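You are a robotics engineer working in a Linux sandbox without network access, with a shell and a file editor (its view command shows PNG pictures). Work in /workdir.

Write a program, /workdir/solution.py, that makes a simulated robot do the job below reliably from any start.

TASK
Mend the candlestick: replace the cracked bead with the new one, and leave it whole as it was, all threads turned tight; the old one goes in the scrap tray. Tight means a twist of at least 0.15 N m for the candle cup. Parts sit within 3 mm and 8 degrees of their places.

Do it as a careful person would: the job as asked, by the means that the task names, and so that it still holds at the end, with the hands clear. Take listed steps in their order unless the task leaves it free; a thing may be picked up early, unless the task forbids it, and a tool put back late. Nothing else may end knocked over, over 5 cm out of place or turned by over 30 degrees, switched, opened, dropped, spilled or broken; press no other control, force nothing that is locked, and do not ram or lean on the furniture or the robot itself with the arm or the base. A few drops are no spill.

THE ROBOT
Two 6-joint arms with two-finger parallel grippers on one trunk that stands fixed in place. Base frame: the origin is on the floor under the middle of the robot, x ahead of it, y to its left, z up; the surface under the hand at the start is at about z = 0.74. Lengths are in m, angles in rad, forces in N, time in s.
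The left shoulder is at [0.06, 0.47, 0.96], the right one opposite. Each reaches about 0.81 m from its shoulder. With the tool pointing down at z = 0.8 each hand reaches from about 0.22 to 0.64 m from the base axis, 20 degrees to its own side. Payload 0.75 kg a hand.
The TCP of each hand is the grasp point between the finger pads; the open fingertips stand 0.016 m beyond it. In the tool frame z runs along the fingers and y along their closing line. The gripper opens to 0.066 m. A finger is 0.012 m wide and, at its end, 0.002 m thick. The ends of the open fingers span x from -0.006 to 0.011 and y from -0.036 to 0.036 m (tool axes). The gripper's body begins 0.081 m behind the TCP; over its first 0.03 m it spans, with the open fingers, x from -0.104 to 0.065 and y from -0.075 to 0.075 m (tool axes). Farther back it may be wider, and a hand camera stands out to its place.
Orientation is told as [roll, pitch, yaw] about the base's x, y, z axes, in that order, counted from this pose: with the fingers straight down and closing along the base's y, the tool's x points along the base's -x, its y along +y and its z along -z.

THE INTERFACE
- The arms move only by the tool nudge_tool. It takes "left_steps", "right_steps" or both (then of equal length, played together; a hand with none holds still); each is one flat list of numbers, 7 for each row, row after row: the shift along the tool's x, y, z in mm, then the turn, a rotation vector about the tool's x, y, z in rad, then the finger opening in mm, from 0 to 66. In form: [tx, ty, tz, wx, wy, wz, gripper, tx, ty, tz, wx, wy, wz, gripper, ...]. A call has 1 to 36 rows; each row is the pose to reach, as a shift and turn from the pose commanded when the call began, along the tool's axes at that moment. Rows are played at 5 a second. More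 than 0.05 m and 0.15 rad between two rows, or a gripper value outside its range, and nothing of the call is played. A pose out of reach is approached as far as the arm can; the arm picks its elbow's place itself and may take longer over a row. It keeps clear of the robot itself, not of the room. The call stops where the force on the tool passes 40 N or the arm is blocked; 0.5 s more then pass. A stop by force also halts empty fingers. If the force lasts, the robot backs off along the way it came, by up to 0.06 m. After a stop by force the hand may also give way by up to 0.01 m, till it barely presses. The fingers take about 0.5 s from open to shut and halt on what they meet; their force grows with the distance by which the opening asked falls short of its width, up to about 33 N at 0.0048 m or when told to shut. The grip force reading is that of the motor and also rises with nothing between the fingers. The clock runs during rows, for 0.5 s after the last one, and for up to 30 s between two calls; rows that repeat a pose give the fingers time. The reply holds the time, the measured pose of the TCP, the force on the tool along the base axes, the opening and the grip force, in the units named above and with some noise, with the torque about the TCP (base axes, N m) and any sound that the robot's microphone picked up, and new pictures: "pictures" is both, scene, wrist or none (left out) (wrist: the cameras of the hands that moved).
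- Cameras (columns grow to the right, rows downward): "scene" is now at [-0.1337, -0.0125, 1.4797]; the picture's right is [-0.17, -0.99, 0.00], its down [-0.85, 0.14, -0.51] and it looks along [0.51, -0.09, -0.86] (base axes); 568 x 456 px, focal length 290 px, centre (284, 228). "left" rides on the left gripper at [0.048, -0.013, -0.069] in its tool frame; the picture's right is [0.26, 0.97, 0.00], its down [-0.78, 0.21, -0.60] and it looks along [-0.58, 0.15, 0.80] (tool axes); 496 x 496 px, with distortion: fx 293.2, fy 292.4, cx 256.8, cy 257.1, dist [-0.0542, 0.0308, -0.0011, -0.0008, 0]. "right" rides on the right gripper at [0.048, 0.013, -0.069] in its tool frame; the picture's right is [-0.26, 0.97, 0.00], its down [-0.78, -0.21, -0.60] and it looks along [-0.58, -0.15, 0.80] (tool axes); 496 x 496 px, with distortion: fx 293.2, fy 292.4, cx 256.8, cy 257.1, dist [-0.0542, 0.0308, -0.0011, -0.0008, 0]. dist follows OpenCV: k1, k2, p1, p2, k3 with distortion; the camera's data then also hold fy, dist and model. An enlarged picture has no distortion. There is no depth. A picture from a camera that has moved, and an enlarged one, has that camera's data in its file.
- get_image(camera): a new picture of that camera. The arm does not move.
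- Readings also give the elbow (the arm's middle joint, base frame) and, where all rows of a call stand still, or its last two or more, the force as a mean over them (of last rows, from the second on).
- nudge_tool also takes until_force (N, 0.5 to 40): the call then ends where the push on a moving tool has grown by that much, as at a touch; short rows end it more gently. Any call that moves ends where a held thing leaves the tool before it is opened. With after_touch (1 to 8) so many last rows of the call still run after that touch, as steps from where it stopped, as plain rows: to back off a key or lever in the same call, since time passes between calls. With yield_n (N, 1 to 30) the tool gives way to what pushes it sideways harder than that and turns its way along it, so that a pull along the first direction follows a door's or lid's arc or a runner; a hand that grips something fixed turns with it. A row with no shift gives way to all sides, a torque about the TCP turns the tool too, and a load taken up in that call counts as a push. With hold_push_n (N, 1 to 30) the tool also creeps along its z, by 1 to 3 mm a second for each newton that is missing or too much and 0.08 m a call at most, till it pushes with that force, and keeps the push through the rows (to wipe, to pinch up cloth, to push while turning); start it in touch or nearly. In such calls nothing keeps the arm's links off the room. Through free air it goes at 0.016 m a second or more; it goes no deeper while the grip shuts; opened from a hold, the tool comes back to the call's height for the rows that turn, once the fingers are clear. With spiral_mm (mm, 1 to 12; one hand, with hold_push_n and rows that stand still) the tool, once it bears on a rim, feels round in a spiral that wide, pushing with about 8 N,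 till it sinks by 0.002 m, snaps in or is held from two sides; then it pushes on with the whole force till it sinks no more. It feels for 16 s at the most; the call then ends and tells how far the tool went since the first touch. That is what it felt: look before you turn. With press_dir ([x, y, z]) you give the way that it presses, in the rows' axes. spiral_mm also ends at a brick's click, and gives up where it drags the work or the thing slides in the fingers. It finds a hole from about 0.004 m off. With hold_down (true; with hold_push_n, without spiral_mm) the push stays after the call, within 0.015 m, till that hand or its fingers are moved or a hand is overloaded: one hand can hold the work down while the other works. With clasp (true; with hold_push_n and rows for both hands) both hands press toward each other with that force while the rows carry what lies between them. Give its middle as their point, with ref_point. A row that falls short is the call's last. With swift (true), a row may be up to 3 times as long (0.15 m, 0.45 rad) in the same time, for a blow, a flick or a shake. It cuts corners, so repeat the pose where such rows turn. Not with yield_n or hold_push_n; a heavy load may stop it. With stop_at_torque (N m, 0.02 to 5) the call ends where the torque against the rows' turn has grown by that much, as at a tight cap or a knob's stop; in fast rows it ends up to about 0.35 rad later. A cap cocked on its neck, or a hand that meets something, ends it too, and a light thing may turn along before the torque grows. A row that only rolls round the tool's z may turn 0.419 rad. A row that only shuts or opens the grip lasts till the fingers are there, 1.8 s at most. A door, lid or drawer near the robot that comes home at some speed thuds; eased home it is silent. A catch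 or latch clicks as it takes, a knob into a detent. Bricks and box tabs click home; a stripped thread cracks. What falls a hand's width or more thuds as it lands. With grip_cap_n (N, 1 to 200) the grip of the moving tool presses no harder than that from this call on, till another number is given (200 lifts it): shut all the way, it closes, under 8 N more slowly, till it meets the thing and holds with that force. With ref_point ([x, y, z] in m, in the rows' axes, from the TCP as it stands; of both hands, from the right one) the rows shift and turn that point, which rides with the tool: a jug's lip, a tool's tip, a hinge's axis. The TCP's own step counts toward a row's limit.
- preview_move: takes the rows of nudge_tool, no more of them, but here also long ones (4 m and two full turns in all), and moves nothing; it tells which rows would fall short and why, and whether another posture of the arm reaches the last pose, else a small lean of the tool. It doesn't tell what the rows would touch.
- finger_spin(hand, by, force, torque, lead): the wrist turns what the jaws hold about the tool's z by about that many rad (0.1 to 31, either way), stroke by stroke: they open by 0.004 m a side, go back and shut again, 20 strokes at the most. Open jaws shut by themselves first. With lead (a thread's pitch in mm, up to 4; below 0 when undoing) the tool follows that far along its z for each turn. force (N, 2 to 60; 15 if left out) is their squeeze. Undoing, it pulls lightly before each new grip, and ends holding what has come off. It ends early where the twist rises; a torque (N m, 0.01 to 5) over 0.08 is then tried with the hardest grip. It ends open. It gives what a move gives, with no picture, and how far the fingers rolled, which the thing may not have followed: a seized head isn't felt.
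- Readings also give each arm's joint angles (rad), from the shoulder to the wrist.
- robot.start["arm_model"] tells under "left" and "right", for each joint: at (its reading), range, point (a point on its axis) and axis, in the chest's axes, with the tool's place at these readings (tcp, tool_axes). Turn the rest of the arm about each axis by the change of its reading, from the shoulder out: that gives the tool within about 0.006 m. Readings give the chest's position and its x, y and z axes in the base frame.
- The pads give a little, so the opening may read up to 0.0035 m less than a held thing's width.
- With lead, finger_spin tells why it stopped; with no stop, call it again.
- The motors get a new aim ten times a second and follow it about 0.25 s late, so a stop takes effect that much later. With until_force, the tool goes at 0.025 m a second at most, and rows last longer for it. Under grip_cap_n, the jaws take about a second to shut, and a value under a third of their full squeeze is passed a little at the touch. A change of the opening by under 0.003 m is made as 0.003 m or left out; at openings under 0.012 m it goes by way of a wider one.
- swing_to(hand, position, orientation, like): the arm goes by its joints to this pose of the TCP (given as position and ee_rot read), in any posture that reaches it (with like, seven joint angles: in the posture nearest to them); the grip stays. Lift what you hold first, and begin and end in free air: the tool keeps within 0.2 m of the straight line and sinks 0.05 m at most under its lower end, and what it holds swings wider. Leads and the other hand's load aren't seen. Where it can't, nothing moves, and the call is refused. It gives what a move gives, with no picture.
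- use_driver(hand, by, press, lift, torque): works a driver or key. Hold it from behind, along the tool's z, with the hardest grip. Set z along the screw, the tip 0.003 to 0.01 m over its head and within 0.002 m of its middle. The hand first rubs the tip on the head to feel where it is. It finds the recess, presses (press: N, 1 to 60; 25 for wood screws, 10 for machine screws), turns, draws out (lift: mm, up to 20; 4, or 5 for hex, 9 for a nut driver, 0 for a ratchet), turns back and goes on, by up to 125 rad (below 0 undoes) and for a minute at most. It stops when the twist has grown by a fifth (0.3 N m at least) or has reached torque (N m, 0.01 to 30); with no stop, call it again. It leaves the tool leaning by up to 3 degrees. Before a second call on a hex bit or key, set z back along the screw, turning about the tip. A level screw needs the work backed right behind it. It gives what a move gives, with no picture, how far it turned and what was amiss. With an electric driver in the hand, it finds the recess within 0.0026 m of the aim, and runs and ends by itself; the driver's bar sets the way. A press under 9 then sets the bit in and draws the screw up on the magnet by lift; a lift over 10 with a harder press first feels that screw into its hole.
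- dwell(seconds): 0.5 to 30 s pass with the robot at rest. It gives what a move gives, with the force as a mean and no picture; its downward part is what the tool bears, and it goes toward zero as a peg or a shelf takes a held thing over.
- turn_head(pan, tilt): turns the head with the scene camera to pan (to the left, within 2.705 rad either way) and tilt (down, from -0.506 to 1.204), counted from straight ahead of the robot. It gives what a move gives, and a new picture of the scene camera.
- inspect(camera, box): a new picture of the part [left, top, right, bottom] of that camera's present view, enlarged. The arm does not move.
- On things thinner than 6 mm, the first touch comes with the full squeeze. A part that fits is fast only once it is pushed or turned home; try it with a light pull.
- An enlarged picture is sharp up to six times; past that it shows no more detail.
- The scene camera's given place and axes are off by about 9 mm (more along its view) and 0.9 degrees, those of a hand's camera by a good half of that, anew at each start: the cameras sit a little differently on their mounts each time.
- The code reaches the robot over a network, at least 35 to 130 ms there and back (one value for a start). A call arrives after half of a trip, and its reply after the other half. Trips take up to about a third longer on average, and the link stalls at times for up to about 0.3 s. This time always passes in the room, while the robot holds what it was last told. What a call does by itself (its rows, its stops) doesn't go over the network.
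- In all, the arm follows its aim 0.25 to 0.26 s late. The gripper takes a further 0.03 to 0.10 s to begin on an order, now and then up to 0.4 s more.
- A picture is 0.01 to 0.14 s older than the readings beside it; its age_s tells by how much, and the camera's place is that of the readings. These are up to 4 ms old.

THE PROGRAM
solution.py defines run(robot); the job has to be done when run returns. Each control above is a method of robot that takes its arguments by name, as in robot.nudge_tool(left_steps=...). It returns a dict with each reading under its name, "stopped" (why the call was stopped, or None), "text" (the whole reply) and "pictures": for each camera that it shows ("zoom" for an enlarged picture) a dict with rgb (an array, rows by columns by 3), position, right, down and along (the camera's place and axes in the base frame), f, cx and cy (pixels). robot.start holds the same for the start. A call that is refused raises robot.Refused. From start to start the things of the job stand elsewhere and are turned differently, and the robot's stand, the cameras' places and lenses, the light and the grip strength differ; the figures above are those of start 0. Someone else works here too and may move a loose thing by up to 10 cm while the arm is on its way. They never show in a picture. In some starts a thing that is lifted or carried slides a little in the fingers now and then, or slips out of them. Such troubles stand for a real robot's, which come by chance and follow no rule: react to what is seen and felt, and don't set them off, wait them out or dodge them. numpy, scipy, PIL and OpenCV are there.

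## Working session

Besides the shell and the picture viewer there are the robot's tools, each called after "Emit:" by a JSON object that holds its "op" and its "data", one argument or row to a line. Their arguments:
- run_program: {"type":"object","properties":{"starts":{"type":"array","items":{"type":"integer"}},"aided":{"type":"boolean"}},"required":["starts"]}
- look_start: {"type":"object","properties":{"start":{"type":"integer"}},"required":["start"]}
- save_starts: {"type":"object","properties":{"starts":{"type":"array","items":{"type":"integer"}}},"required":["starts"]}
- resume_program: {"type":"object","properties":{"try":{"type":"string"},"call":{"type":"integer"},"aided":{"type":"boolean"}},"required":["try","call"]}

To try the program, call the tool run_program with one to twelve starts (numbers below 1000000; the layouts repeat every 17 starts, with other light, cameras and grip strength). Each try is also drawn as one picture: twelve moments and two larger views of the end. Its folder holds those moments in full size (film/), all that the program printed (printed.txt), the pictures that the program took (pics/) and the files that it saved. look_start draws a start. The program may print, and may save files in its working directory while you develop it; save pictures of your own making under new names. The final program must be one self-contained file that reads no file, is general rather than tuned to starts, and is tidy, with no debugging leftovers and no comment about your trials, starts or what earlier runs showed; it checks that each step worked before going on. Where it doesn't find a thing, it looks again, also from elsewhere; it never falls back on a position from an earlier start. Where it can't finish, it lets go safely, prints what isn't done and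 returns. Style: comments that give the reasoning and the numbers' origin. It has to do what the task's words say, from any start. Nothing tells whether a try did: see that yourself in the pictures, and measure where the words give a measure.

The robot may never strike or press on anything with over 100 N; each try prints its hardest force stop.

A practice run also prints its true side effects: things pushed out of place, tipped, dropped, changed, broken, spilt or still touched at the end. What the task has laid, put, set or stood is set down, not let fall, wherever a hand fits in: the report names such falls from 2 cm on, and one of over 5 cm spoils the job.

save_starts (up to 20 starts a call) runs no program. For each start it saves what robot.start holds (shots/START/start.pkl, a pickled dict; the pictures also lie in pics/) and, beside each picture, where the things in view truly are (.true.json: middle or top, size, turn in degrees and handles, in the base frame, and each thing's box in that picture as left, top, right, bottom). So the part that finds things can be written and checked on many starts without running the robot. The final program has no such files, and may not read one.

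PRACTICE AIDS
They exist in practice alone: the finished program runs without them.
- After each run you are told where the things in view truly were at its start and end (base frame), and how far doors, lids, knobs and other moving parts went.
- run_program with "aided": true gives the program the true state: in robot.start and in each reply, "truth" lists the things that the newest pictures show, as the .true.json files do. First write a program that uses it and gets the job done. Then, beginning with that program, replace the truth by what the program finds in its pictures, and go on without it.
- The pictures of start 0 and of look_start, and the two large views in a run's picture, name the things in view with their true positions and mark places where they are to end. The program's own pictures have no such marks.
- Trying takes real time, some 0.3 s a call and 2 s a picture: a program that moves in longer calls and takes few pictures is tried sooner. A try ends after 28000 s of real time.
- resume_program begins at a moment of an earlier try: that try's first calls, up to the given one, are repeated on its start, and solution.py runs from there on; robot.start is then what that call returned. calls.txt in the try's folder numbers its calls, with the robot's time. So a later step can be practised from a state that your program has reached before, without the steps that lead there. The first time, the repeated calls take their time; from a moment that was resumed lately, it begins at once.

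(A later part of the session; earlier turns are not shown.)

View /workdir/m.png

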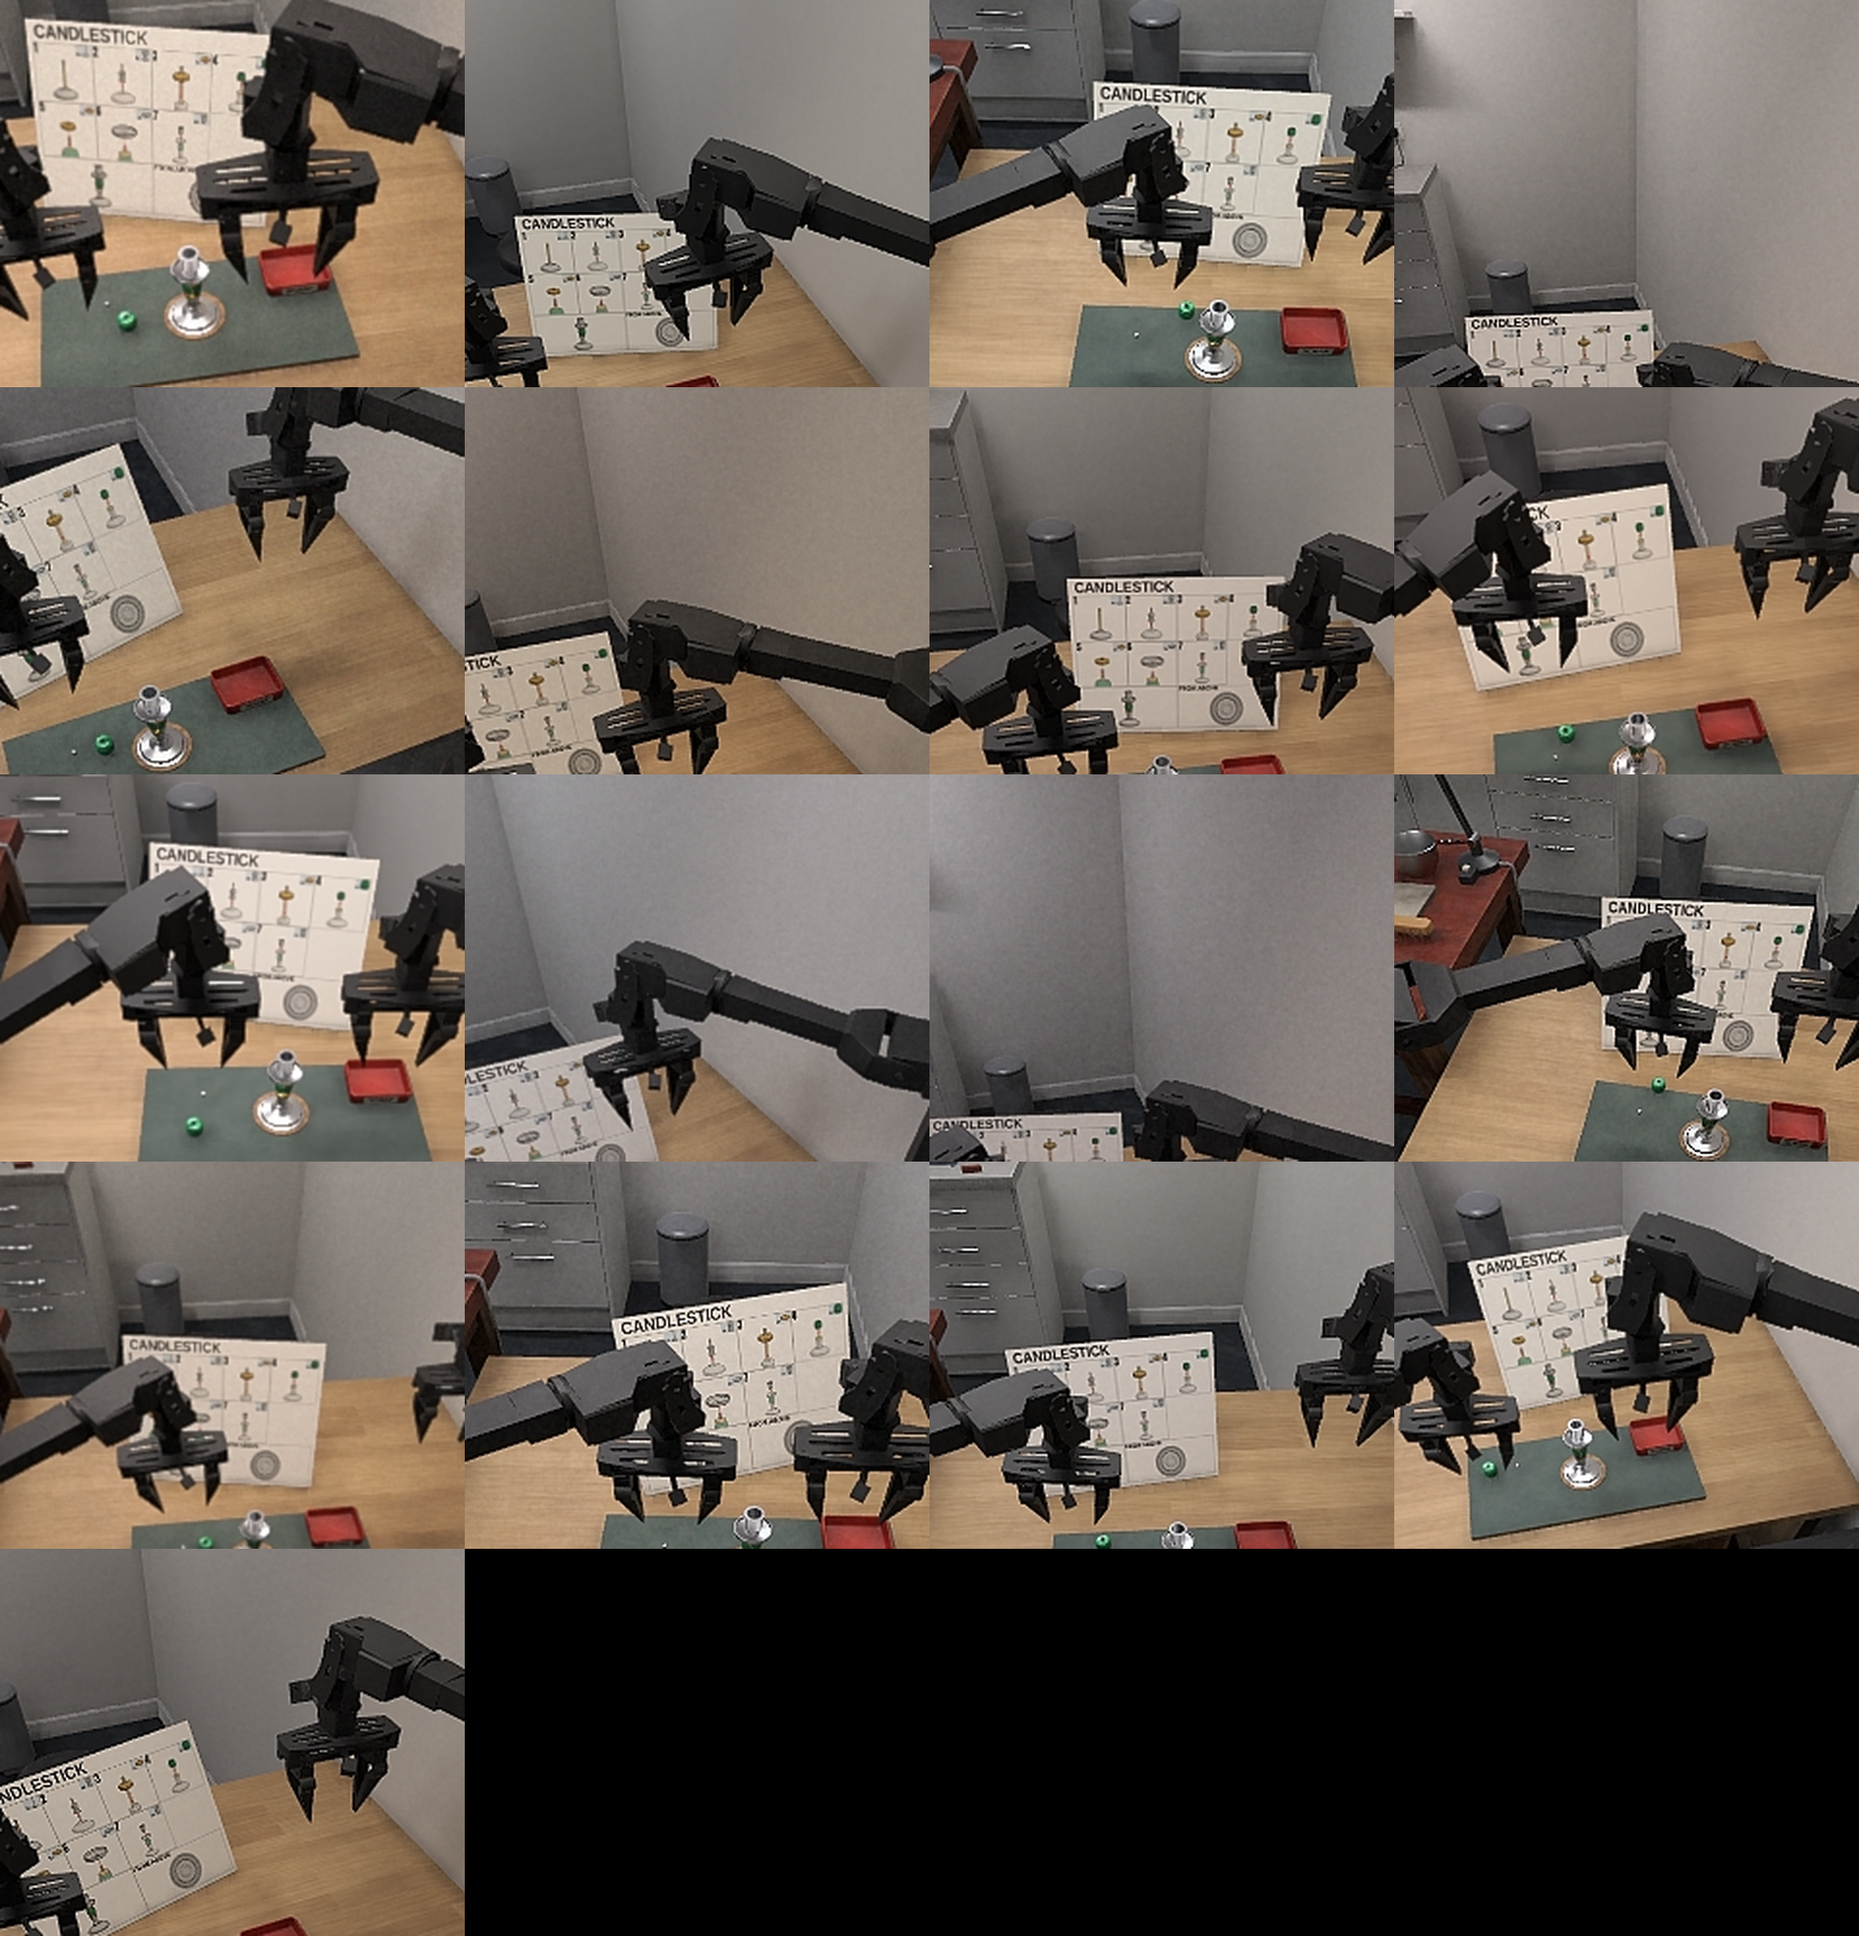

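```bash
cd /workdir; cat > lib0.py <<'EOF'
import numpy as np, cv2
from scipy.spatial.transform import Rotation as Rot
R0 = np.diag([-1.0, 1.0, -1.0])
def rot_of(rpy): return Rot.from_euler('xyz', rpy).as_matrix() @ R0
def rpy_of(R): return Rot.from_matrix(R @ R0.T).as_euler('xyz')
class Arm:
    def __init__(s, robot, side):
        s.robot, s.side = robot, side
        s.last = robot.start
        s.cp = np.array(robot.start[side+'_position']); s.cR = rot_of(robot.start[side+'_ee_rot']); s.g = 66
    def pos(s): return np.array(s.last[s.side+'_position'])
    def R(s): return rot_of(s.last[s.side+'_ee_rot'])
    def move(s, p=None, R=None, g=None, step=0.03, astep=0.12, hold=1, **kw):
        p = s.cp if p is None else np.array(p, float); R = s.cR if R is None else R
        g = s.g if g is None else g
        while True:
            d = s.cR.T @ (p - s.cp); w = Rot.from_matrix(s.cR.T @ R).as_rotvec()
            n = max(1, int(np.ceil(max(np.linalg.norm(d)/step, np.linalg.norm(w)/astep))))
            m = min(n, 36-hold)
            rows = []
            for i in list(range(1, m+1))+[m]*hold:
                rows += list(d*1000*i/n)+list(w*i/n)+[g]
            s.last = s.robot.nudge_tool(**{s.side+'_steps': [float(x) for x in rows]}, **kw)
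            s.cp = s.cp + s.cR @ d*m/n; s.cR = s.cR @ Rot.from_rotvec(w*m/n).as_matrix(); s.g = g
            if m == n or s.last['stopped']: return s.last
EOF
cat lib0.py > solution.py; cat >> solution.py <<'EOF'
def run(robot):
    L, Rr = Arm(robot,'left'), Arm(robot,'right')
    r=L.move([0.3,0.3,1.0]); print(r['text'])
    r=Rr.move([0.3,-0.35,1.0]); print(r['text'])
    r=robot.turn_head(pan=-0.05,tilt=0.85); print(r['text'])
    def proj(p,X):
        d=np.array(X)-p['position']; z=d@p['along']
        return p['cx']+p['f']*(d@p['right'])/z, p['cy']+p['f']*(d@p['down'])/z
    p=r['pictures']['scene']
    u,v=proj(p,[0.48,-0.048,0.82])
    r=robot.inspect(camera='scene',box=[int(u-40),int(v-40),int(u+40),int(v+40)]); print(r['text']); print({k:(v if k!='rgb' else v.shape) for k,v in r['pictures']['zoom'].items()})
    u,v=proj(p,[0.82,-0.0,0.87])
    r=robot.inspect(camera='scene',box=[int(u-90),int(v-70),int(u+90),int(v+70)])
    # side view with the right hand
    r=Rr.move([0.37,-0.10,0.86], rot_of([0,-0.7,0.3]),pictures='wrist'); print(r['text'])
    p=r['pictures']['right']
    u,v=proj(p,[0.48,-0.048,0.83])
    r=robot.inspect(camera='right',box=[int(u-110),int(v-110),int(u+110),int(v+110)]); print(r['text']); print({k:(v if k!='rgb' else v.shape) for k,v in r['pictures']['zoom'].items()})
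    r=Rr.move([0.6,-0.05,1.02], rot_of([0,-0.5,0]),pictures='both'); print(r['text'])
EOF
```

```text
(no output)
```

Emit:
{"op": "run_program", "data": {
  "starts": [0],
  "aided": true
}}

```text
start 0: the program ran to its end; ended at 12 s after 8 calls; force stops 0; side effects: none; picture: runs/002_start0/film.png
truly, at the start (base frame, m): silver stem middle [0.48, -0.048, 0.791], turned -90.0 degrees; gilt collar middle [0.48, -0.048, 0.81], turned -90.0 degrees; new bead middle [0.475, 0.061, 0.765], turned -132.0 degrees; drip pan middle [0.48, -0.048, 0.855], turned -90.0 degrees; candle cup middle [0.48, -0.048, 0.873], turned -90.0 degrees; cracked bead middle [0.48, -0.048, 0.828], turned -90.0 degrees; candle scrap top [0.54, -0.228, 0.756], turned -90.0 degrees; candlestick foot middle [0.48, -0.048, 0.808], turned -90.0 degrees; repair board middle [0.48, -0.048, 0.75], turned -90.0 degrees; scrap tray middle [0.54, -0.228, 0.766], turned -90.0 degrees
truly, at the end (base frame, m): silver stem middle [0.48, -0.048, 0.791], turned -90.0 degrees; gilt collar middle [0.48, -0.048, 0.81], turned -90.0 degrees; new bead middle [0.475, 0.061, 0.765], turned -132.0 degrees; gilt collar middle [0.48, -0.048, 0.845], turned -90.0 degrees; drip pan middle [0.48, -0.048, 0.855], turned -90.0 degrees; candle cup middle [0.48, -0.048, 0.873], turned -90.0 degrees; cracked bead middle [0.48, -0.048, 0.828], turned -90.0 degrees; candle scrap top [0.54, -0.228, 0.756], turned -90.0 degrees; candlestick foot middle [0.48, -0.048, 0.808], turned -90.0 degrees; repair board middle [0.48, -0.048, 0.75], turned -90.0 degrees; scrap tray middle [0.54, -0.228, 0.766], turned -90.0 degrees; candlestick leaflet middle [0.826, -0.03, 0.873], turned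 -106.0 degrees
est position: [0.0, -0.0001, 0.96]
chest axes: [[1.0, 0.0, 0.0], [0.0, 1.0, 0.0], [0.0, 0.0, 1.0]]
head pan, tilt: [-0.052, 0.852]
5.70 times; it has an f, cx and cy of its own
{'position': array([-0.1206, -0.0045,  1.4941]), 'right': array([-0.0523, -0.9986,  0.    ]), 'down': array([-0.7516,  0.0393, -0.6584]), 'along': array([ 0.6575, -0.0344, -0.7526]), 'f': 1654.2, 'cx': 266.9, 'cy': 245.1, 'age_s': 0.054, 'rgb': (456, 568, 3)}
t: 8.9
left_position: [0.3007, 0.2994, 0.9977]
left_ee_rot: [0.005, 0.01, -0.002]
left_contact_force: [2.0, -2.6, 0.4]
left_wrist_torque: [0.0, -0.01, 0.01]
left_finger_gap: 0.066
left_grasp_force: 0.0
left_joint angles: [0.614, -0.178, 0.0, 1.979, 0.002, 1.354, 0.613]
left_elbow: [0.064, 0.4671, 1.266]
right_position: [0.3679, -0.1007, 0.8631]
right_ee_rot: [-0.002, -0.698, 0.299]
right_contact_force: [-2.5, -4.0, 1.2]
right_wrist_torque: [-0.07, 0.03, -0.08]
right_finger_gap: 0.066
right_grasp_force: 0.1
right_joint angles: [1.063, 0.356, 0.0, 1.963, -1.065, 0.534, 1.632]
right_elbow: [0.1381, -0.3301, 1.22]
right joints allow a turn about the tool's z of: [1.396, -4.712]
chest position: [0.0, -0.0001, 0.96]
chest axes: [[1.0, 0.0, 0.0], [0.0, 1.0, 0.0], [0.0, 0.0, 1.0]]
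head pan, tilt: [-0.052, 0.852]
2.21 times; it has an f, cx and cy of its own
{'position': array([ 0.2856, -0.1132,  0.8867]), 'right': array([-0.0957,  0.982 ,  0.1631]), 'down': array([ 0.2613, -0.1333,  0.956 ]), 'along': array([ 0.9606,  0.1341, -0.2438]), 'f': 646.6, 'cx': 134.1, 'cy': 286.2, 'age_s': 0.039, 'rgb': (496, 496, 3)}
t: 11.6
left_position: [0.3005, 0.2996, 0.9978]
left_ee_rot: [0.005, 0.01, -0.002]
left_contact_force: [1.3, -1.7, 0.0]
left_wrist_torque: [-0.05, -0.02, 0.02]
left_finger_gap: 0.066
left_grasp_force: 0.1
left_joint angles: [0.614, -0.18, 0.0, 1.979, 0.002, 1.354, 0.613]
left_elbow: [0.064, 0.4671, 1.266]
right_position: [0.5607, -0.0584, 0.9918]
right_ee_rot: [0.005, -0.529, 0.047]
right_contact_force: [-3.3, -3.9, 0.2]
right_wrist_torque: [0.05, -0.11, 0.0]
right_finger_gap: 0.066
right_grasp_force: 0.0
right_joint angles: [0.792, 0.991, 0.0, 0.274, -0.346, 1.473, 0.707]
right_elbow: [0.2589, -0.2679, 1.074]
right hand out of reach, approached as far as the arm can: row 9 (row 9: the arm is stretched; short by 0.02 m and 0.017 rad)
right joints allow a turn about the tool's z of: [2.269, -3.665]
chest position: [0.0, -0.0001, 0.96]
chest axes: [[1.0, 0.0, 0.0], [0.0, 1.0, 0.0], [0.0, 0.0, 1.0]]
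head pan, tilt: [-0.052, 0.852]
```

```bash
cd /workdir; ls -R runs/002_start0; cat runs/002_start0/calls.txt; head -20 runs/002_start0/printed.txt; python3 -c "
from PIL import Image
import glob
fs=sorted(glob.glob('runs/002_start0/pics/*.png'));print(fs)
W=Image.new('RGB',(3*568,3*496))
for i,f in enumerate(fs[-7:]):
    W.paste(Image.open(f),((i%3)*568,(i//3)*496))
W.save('m.png')"
```

```text
runs/002_start0:
calls.txt
film
film.png
pics
printed.txt
solution.py

runs/002_start0/film:
00_0s.png
01_0s.png
02_6s.png
03_6s.png
04_6s.png
05_6s.png
06_12s.png
07_12s.png
08_12s.png
09_12s.png
10_12s.png
11_12s.png

runs/002_start0/pics:
000_left.json
000_left.png
000_right.json
000_right.png
000_scene.json
000_scene.png
003_scene.json
003_scene.png
004_zoom.json
004_zoom.png
005_zoom.json
005_zoom.png
006_right.json
006_right.png
007_zoom.json
007_zoom.png
008_right.json
008_right.png
008_scene.json
008_scene.png
1 2.2 s nudge_tool
2 4.8 s nudge_tool
3 5.9 s turn_head
4 6.0 s inspect
5 6.1 s inspect
6 8.9 s nudge_tool
7 9.0 s inspect
8 11.6 s nudge_tool
t: 2.2
left_position: [0.3014, 0.2991, 0.9977]
left_ee_rot: [0.005, 0.01, -0.002]
left_contact_force: [4.4, -3.1, 0.9]
left_wrist_torque: [-0.01, -0.01, 0.01]
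left_finger_gap: 0.066
left_grasp_force: 0.1
left_joint angles: [0.614, -0.176, 0.0, 1.976, 0.002, 1.354, 0.613]
left_elbow: [0.0649, 0.467, 1.266]
right_position: [0.2618, -0.1217, 1.0771]
right_ee_rot: [-0.014, 0.007, 0.002]
right_contact_force: [0.9, 0.0, 0.0]
right_wrist_torque: [0.02, 0.03, 0.02]
right_finger_gap: 0.066
right_grasp_force: 0.1
right_joint angles: [1.045, 0.162, 0.0, 1.307, 0.0, 1.688, 1.042]
right_elbow: [0.1139, -0.377, 1.2459]
left joints allow a turn about the tool's z of: [3.665, -2.443]
chest position: [0.0, -0.0001, 0.96]
chest axes: [[1.0, 0.0, 0.0], [0.0, 1.0, 0.0], [0.0, 0.0, 1.0]]
['runs/002_start0/pics/000_left.png', 'runs/002_start0/pics/000_right.png', 'runs/002_start0/pics/000_scene.png', 'runs/002_start0/pics/003_scene.png', 'runs/002_start0/pics/004_zoom.png', 'runs/002_start0/pics/005_zoom.png', 'runs/002_start0/pics/006_right.png', 'runs/002_start0/pics/007_zoom.png', 'runs/002_start0/pics/008_right.png', 'runs/002_start0/pics/008_scene.png']
```

View /workdir/m.png

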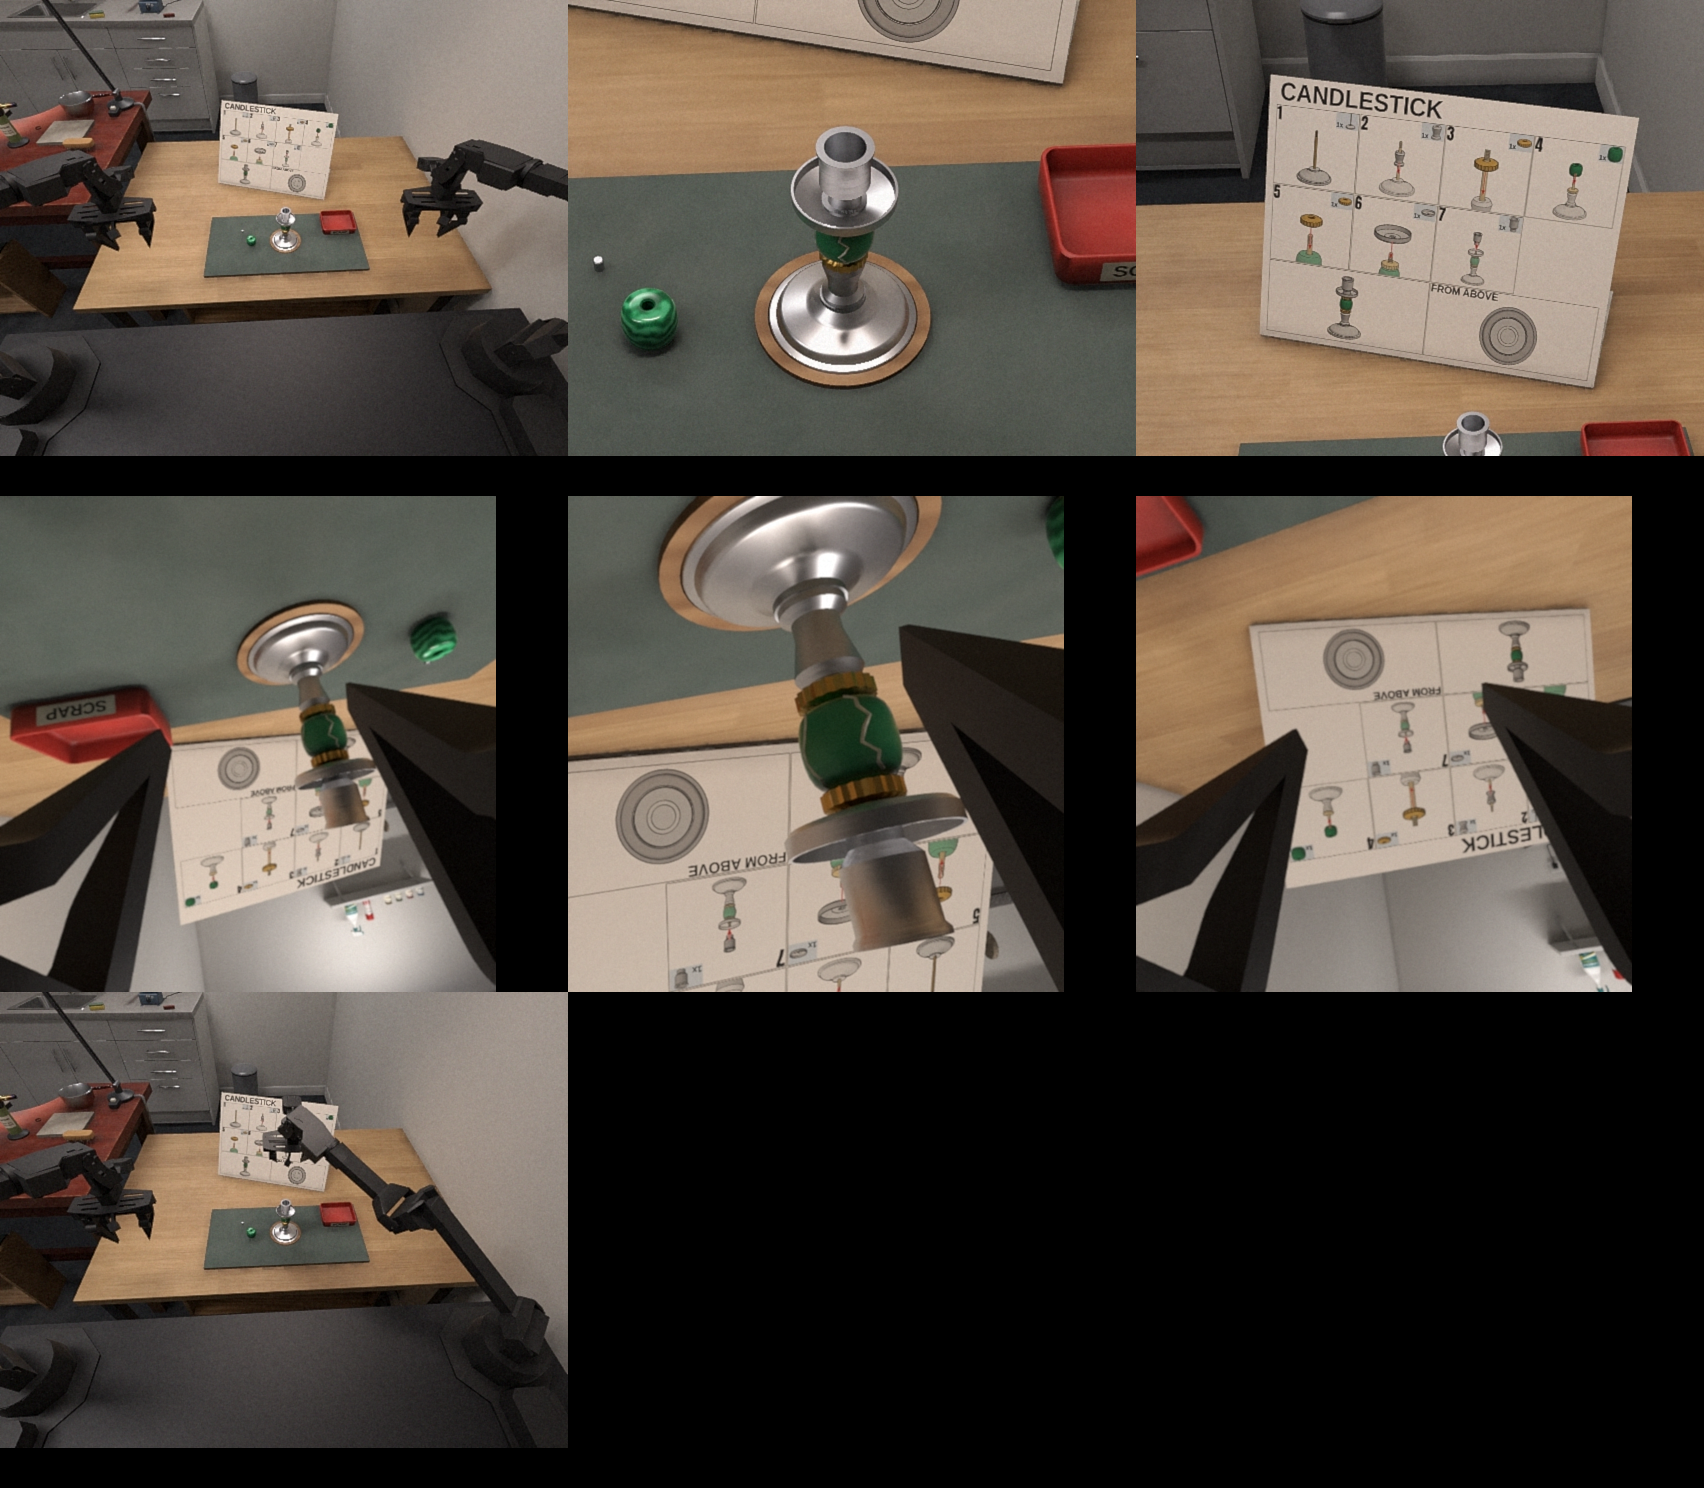

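```bash
cd /workdir; cat > lib0.py <<'EOF'
import numpy as np, cv2, pickle
from scipy.spatial.transform import Rotation as Rot
np.set_printoptions(precision=4, suppress=True, linewidth=160)
R0 = np.diag([-1.0, 1.0, -1.0])
def rot_of(rpy): return Rot.from_euler('xyz', rpy).as_matrix() @ R0
def rpy_of(R): return Rot.from_matrix(R @ R0.T).as_euler('xyz')
LOG=[]
class Bot:
    def __init__(s, robot):
        s.robot=robot; s.last=robot.start
        s.g={h:robot.start[h+'_finger_gap']*1000 for h in ('left','right')}
    def call(s,name,tag='',**kw):
        r=getattr(s.robot,name)(**kw)
        if 'right_position' in r: s.last=r
        LOG.append((name,tag,{k:v for k,v in kw.items()},{k:(v if k!='pictures' else {c:{a:b for a,b in p.items() if a!='rgb'} for c,p in v.items()}) for k,v in r.items()}))
        return r
    def pos(s,h): return np.array(s.last[h+'_position'])
    def R(s,h): return rot_of(s.last[h+'_ee_rot'])
    def rel(s,h,dp=(0,0,0),w=(0,0,0),g=None,step=0.03,astep=0.12,hold=1,**kw):
        R=s.R(h); d=R.T@np.array(dp,float); w=R.T@np.array(w,float)
        if g is not None: s.g[h]=g
        n = max(1, int(np.ceil(max(np.linalg.norm(d)/step, np.linalg.norm(w)/astep))))
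        rows=[]
        for i in list(range(1,n+1))+[n]*hold: rows+=list(d*1000*i/n)+list(w*i/n)+[s.g[h]]
        return s.call('nudge_tool',**{h+'_steps':[float(x) for x in rows]},**kw)
    def go(s,h,p=None,R=None,g=None,it=1,tol=0.0005,verbose=False,**kw):
        p=s.pos(h) if p is None else np.array(p,float); R=s.R(h) if R is None else R
        for i in range(it):
            dp=p-s.pos(h); w=Rot.from_matrix(R@s.R(h).T).as_rotvec()
            if i and np.linalg.norm(dp)<tol and np.linalg.norm(w)<0.005: break
            r=s.rel(h,dp,w,g,**kw)
            if verbose: print('  go',h,i,'err mm',(s.pos(h)-p)*1000,'deg',np.degrees(Rot.from_matrix(s.R(h)@R.T).as_rotvec()))
        return r
    def show(s,h,tag='',r=None):
        r=r or s.last
        print(tag,'t',r['t'],h,r[h+'_position'],r[h+'_ee_rot'],'F',r[h+'_contact_force'],'T',r[h+'_wrist_torque'],'gap',r[h+'_finger_gap'],'gf',r[h+'_grasp_force'],'stop',r['stopped'])
        ex=[l for l in r['text'].split('\n') if not l.startswith(('t:','left_','right_','chest','head pan')) and 'joints allow' not in l]
        if ex: print('    ',ex)
    def zoom(s,cam,X,half):
        p=s.call('get_image',camera=cam)['pictures'][cam]
        u,v=proj(p,X)
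        return s.call('inspect',camera=cam,box=[int(u-half),int(v-half),int(u+half),int(v+half)])
def proj(p,X):
    d=np.array(X)-p['position']; z=d@p['along']
    return p['cx']+p['f']*(d@p['right'])/z, p['cy']+p['f']*(d@p['down'])/z
def truth(r,names=None):
    T={}
    for t in r.get('truth') or []:
        T.setdefault(t['name'],t)
        if names and any(n in t['name'] for n in names): print('      T',t['name'],t.get('centre'),t.get('yaw'),t.get('tilt'))
    return T
def save(): pickle.dump(LOG,open('log.pkl','wb'))
EOF
cat > mont.py <<'EOF'
import sys
from PIL import Image, ImageDraw
# usage: mont.py cols size files...
cols=int(sys.argv[1]); sz=int(sys.argv[2]); fs=sys.argv[3:]
rows=(len(fs)+cols-1)//cols
W=Image.new('RGB',(cols*sz,rows*sz))
for i,f in enumerate(fs):
    im=Image.open(f).convert('RGB'); k=sz/max(im.size); im=im.resize((int(im.width*k),int(im.height*k)),Image.LANCZOS)
    ImageDraw.Draw(im).text((3,3),f.split('/')[-1],fill=(255,255,0))
    W.paste(im,((i%cols)*sz,(i//cols)*sz))
W.save('/workdir/m.png')
EOF
cat lib0.py > solution.py; cat >> solution.py <<'EOF'
def run(robot):
    B=Bot(robot)
    print(type(robot.start['truth']))
    C=np.array([0.38,-0.048,0])
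    # left: observer from the side
    B.go('left',[0.36,0.16,0.98],rot_of([0,0,0]))
    B.go('left',C+[-0.0,0.10,0.845],rot_of([0,-0.9,-1.4]),it=2,verbose=True); B.show('left')
    B.go('right',C+[0,0,0.96],rot_of([0,0,0]),it=5,verbose=True,pictures='both'); B.show('right')
    B.go('right',C+[0,0,0.915],rot_of([0,0,0]),it=5,verbose=True); B.show('right')
    B.call('get_image',camera='right')
    B.zoom('left',C+[0,0,0.88],100)
    B.zoom('scene',C+[0,0,0.88],50)
    save()
EOF
```

```text
(no output)
```

Emit:
{"op": "run_program", "data": {
  "starts": [1],
  "aided": true
}}

```text
start 1: the program ran to its end; ended at 17 s after 17 calls; force stops 0; side effects: none; picture: runs/003_start1/film.png
truly, at the start (base frame, m): silver stem middle [0.38, -0.048, 0.791], turned -90.0 degrees; gilt collar middle [0.38, -0.048, 0.81], turned -90.0 degrees; new bead middle [0.388, 0.09, 0.765], turned 30.0 degrees; drip pan middle [0.38, -0.048, 0.855], turned -90.0 degrees; candle cup middle [0.38, -0.048, 0.873], turned -90.0 degrees; cracked bead middle [0.38, -0.048, 0.828], turned -90.0 degrees; candle scrap top [0.44, -0.228, 0.756], turned -90.0 degrees; candlestick foot middle [0.38, -0.048, 0.808], turned -90.0 degrees; repair board middle [0.38, -0.048, 0.75], turned -90.0 degrees; scrap tray middle [0.44, -0.228, 0.766], turned -90.0 degrees
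truly, at the end (base frame, m): silver stem middle [0.38, -0.048, 0.791], turned -90.0 degrees; gilt collar middle [0.38, -0.048, 0.81], turned -90.0 degrees; new bead middle [0.388, 0.09, 0.765], turned 30.0 degrees; gilt collar middle [0.38, -0.048, 0.845], turned -90.0 degrees; drip pan middle [0.38, -0.048, 0.855], turned -90.0 degrees; candle cup middle [0.38, -0.048, 0.873], turned -90.0 degrees; cracked bead middle [0.38, -0.048, 0.828], turned -90.0 degrees; candle scrap top [0.44, -0.228, 0.756], turned -90.0 degrees; candlestick foot middle [0.38, -0.048, 0.808], turned -90.0 degrees; repair board middle [0.38, -0.048, 0.75], turned -90.0 degrees; scrap tray middle [0.44, -0.228, 0.766], turned -90.0 degrees; candlestick leaflet middle [0.734, -0.16, 0.873], turned -105.0 degrees
<class 'list'>
  go left 0 err mm [-2.   1.3 10.2] deg [-0.2571 -0.5467  0.0569]
  go left 1 err mm [ 0.5 -0.7  0.9] deg [-0.0597 -0.3347  0.0032]
 t 6.0 left [0.3805, 0.0513, 0.8459] [0.009, -0.902, -1.407] F [-2.8, 2.3, 2.6] T [0.04, -0.05, 0.12] gap 0.066 gf 0.1 stop None
  go right 0 err mm [-1.7 -4.2 -0.6] deg [-0.1723  0.2862  0.1723]
  go right 1 err mm [ 1.9  0.9 -1. ] deg [ 0.1146 -0.0004 -0.4011]
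  go right 2 err mm [ 0.3  2.1 -1.2] deg [ 0.1146 -0.0001 -0.1146]
  go right 3 err mm [-0.1  2.1 -1.2] deg [ 0.1147  0.1145 -0.1147]
  go right 4 err mm [ 1.2  0.6 -1.4] deg [-0.3432 -0.2872  0.2283]
 t 12.3 right [0.3812, -0.0474, 0.9586] [-0.006, -0.005, 0.004] F [3.2, 5.3, 1.6] T [0.16, -0.05, -0.01] gap 0.066 gf 0.0 stop None
  go right 0 err mm [-0.3  0.8  8.4] deg [ 0.2298 -0.286   0.2298]
  go right 1 err mm [-0.7  0.5  1.7] deg [ 0.115  -0.229   0.2294]
  go right 2 err mm [-0.5  0.4  0.2] deg [ 0.     -0.1146  0.    ]
  go right 3 err mm [-0.3  0.1 -0.3] deg [0. 0. 0.]
 t 16.6 right [0.3797, -0.0479, 0.9147] [0.0, 0.0, 0.0] F [-0.7, -0.1, 2.2] T [-0.09, 0.02, 0.01] gap 0.066 gf 0.0 stop None
```

```bash
cd /workdir; ls runs/003_start1 runs/003_start1/pics | tr '\n' ' '; python3 mont.py 3 496 $(ls runs/003_start1/pics/*.png | tail -6)
```

```text
runs/003_start1: calls.txt film film.png log.pkl pics printed.txt solution.py  runs/003_start1/pics: 000_left.json 000_left.png 000_right.json 000_right.png 000_scene.json 000_scene.png 005_right.json 005_right.png 005_scene.json 005_scene.png 006_right.json 006_right.png 006_scene.json 006_scene.png 007_right.json 007_right.png 007_scene.json 007_scene.png 008_right.json 008_right.png 008_scene.json 008_scene.png 009_right.json 009_right.png 009_scene.json 009_scene.png 014_right.json 014_right.png 015_left.json 015_left.png 016_zoom.json 016_zoom.png 017_scene.json 017_scene.png 018_zoom.json 018_zoom.png 
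```

View /workdir/m.png

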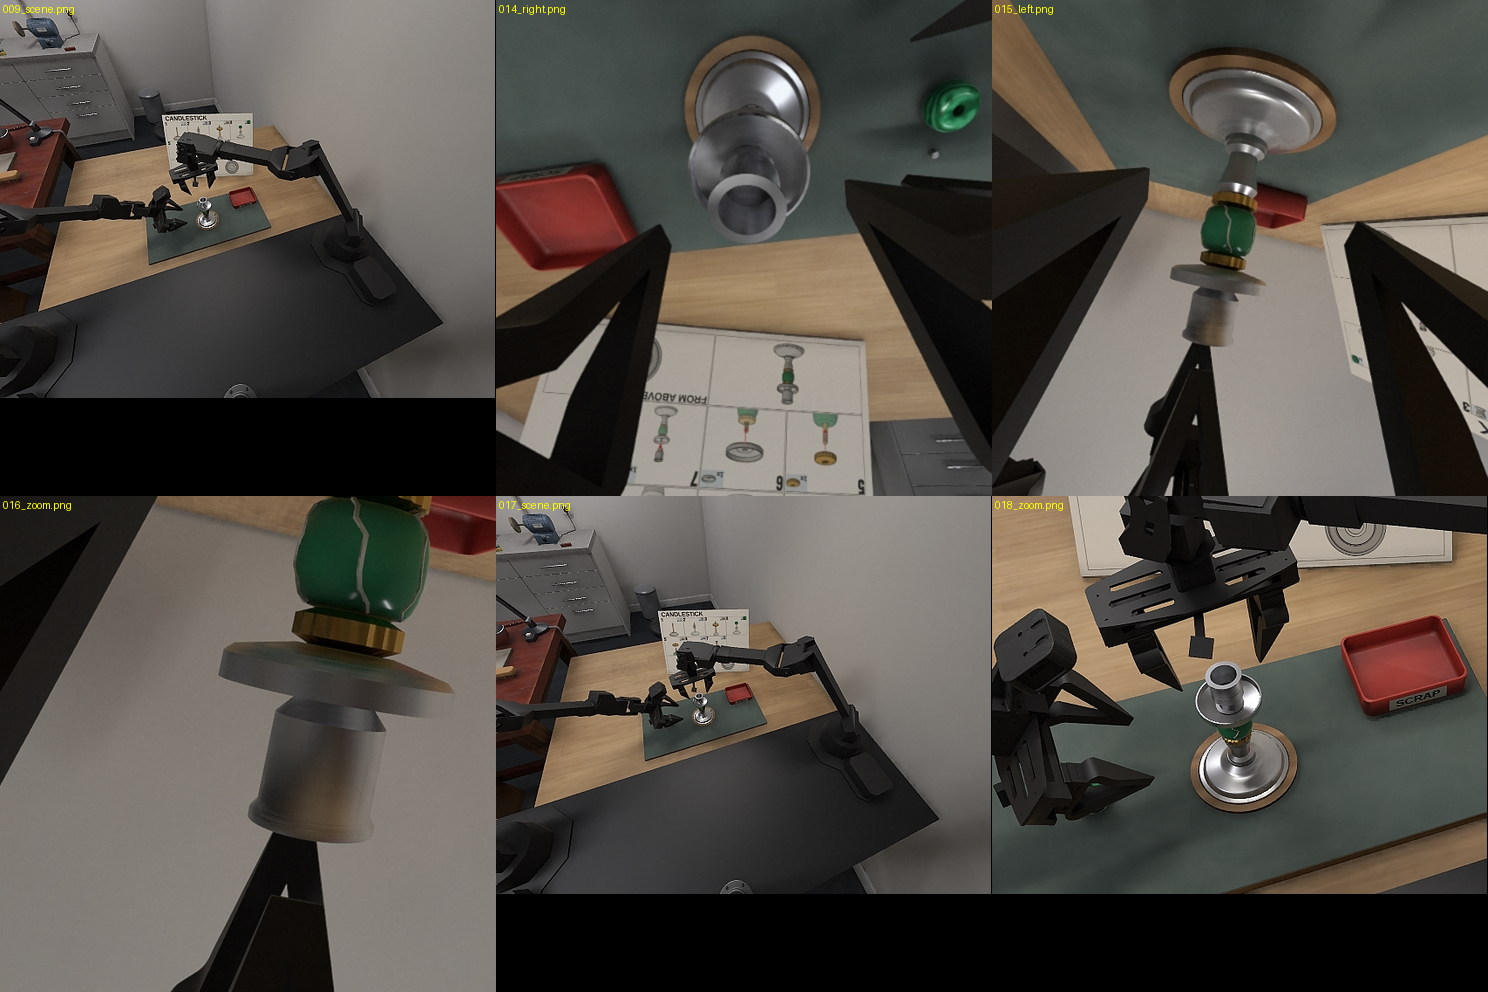

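```bash
cd /workdir; cat lib0.py > solution.py; cat >> solution.py <<'EOF'
def run(robot):
    B=Bot(robot)
    C=np.array([0.38,-0.048,0])
    B.go('right',C+[0.002,0,0.888],rot_of([0,0,0]),g=45,it=4,verbose=True); B.show('right')
    B.call('get_image',camera='right')
    B.zoom('left',C+[0,0,0.86],100)
    r=B.rel('right',g=0,hold=3,grip_cap_n=15,pictures='wrist'); B.show('right','grip')
    truth(r,['cup','foot'])
    B.call('inspect',camera='left',box=[130,200,330,400])
    for i in range(4):
        r=B.call('finger_spin',hand='right',by=-6.28,force=20,lead=-1.0); B.show('right','spin')
        r=B.call('inspect',camera='left',box=[130,200,330,400]); truth(r,['cup','foot','pan'])
        if B.last['right_finger_gap']<0.028: break
    save()
EOF
```

```text
(no output)
```

Emit:
{"op": "resume_program", "data": {
  "try": "runs/003_start1",
  "call": 17,
  "aided": true
}}

```text
start 1: the program ran to its end; ended at 57 s after 11 calls; force stops 0; side effects: candle sconce is still touched; picture: runs/004_start1/film.png
truly, at the start (base frame, m): silver stem middle [0.38, -0.048, 0.791], turned -90.0 degrees; gilt collar middle [0.38, -0.048, 0.81], turned -90.0 degrees; new bead middle [0.388, 0.09, 0.765], turned 30.0 degrees; drip pan middle [0.38, -0.048, 0.855], turned -90.0 degrees; candle cup middle [0.38, -0.048, 0.873], turned -90.0 degrees; cracked bead middle [0.38, -0.048, 0.828], turned -90.0 degrees; candle scrap top [0.44, -0.228, 0.756], turned -90.0 degrees; candlestick foot middle [0.38, -0.048, 0.808], turned -90.0 degrees; repair board middle [0.38, -0.048, 0.75], turned -90.0 degrees; scrap tray middle [0.44, -0.228, 0.766], turned -90.0 degrees
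truly, at the end (base frame, m): silver stem middle [0.382, -0.044, 0.795], turned -97.0 degrees; gilt collar middle [0.383, -0.042, 0.814], turned -90.0 degrees; gilt collar middle [0.384, -0.039, 0.849], turned -89.0 degrees; drip pan middle [0.384, -0.039, 0.859], turned -89.0 degrees; candle cup middle [0.384, -0.037, 0.876], turned -9.0 degrees; cracked bead middle [0.383, -0.041, 0.831], turned -89.0 degrees; candle scrap top [0.44, -0.228, 0.756], turned -90.0 degrees; candlestick foot middle [0.382, -0.043, 0.812], turned -97.0 degrees; repair board middle [0.38, -0.048, 0.75], turned -90.0 degrees; scrap tray middle [0.44, -0.228, 0.766], turned -90.0 degrees; candlestick leaflet middle [0.734, -0.16, 0.873], turned -105.0 degrees
  go right 0 err mm [1.4 0.4 1.3] deg [-0.1146  0.1146  0.0001]
  go right 1 err mm [ 0.5 -0.8 -2.5] deg [-0.3438  0.1719  0.0005]
  go right 2 err mm [-1.  -0.9 -6.4] deg [-0.1141  0.5158 -0.1141]
  go right 3 err mm [-0.5 -2.3 -5.9] deg [-0.5155  0.4013 -0.0555]
 t 21.0 right [0.3815, -0.0503, 0.8821] [-0.009, 0.007, -0.001] F [-0.1, 1.0, -1.9] T [0.18, -0.06, 0.02] gap 0.0449 gf 0.0 stop None
grip t 23.6 right [0.3814, -0.0503, 0.8824] [-0.009, 0.007, -0.001] F [2.9, 3.8, -0.7] T [0.03, 0.0, -0.01] gap 0.0269 gf 14.7 stop None
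      T candle cup [0.38, -0.048, 0.873] -90.0 0
      T candlestick foot [0.38, -0.048, 0.808] -90.0 0
spin t 56.9 right [0.3927, -0.0637, 0.8822] [0.012, 0.005, 1.754] F [-1.8, -2.4, 2.2] T [0.12, 0.02, 0.04] gap 0.0 gf 21.3 stop the grip shut on nothing
     ['fingers rolled: -1.065', 'strokes: 3', 'stopped: the grip shut on nothing']
      T drip pan [0.384, -0.039, 0.859] -89.0 5
      T candle cup [0.384, -0.037, 0.876] -9.0 5
      T candlestick foot [0.382, -0.043, 0.812] -97.0 5
```

```bash
cd /workdir; ls runs/004_start1/film runs/004_start1/pics | tr '\n' ' '; cat runs/004_start1/calls.txt | tail -12 | tr '\n' ';'; python3 mont.py 3 496 $(ls runs/004_start1/pics/*.png | tail -5) runs/004_start1/film/11*
```

```text
runs/004_start1/film: 00_0s.png 01_6s.png 02_6s.png 03_11s.png 04_11s.png 05_17s.png 06_17s.png 07_24s.png 08_24s.png 09_57s.png 10_57s.png 11_57s.png  runs/004_start1/pics: 021_zoom.json 021_zoom.png 026_right.json 026_right.png 027_left.json 027_left.png 028_zoom.json 028_zoom.png 029_right.json 029_right.png 031_zoom.json 031_zoom.png 034_zoom.json 034_zoom.png 17 17.0 s inspect;18 18.0 s nudge_tool;19 19.0 s nudge_tool;20 20.0 s nudge_tool;21 21.0 s nudge_tool;22 21.1 s get_image;23 21.1 s get_image;24 21.2 s inspect;25 23.6 s nudge_tool;26 23.7 s inspect;27 56.9 s finger_spin;28 57.0 s inspect;
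```

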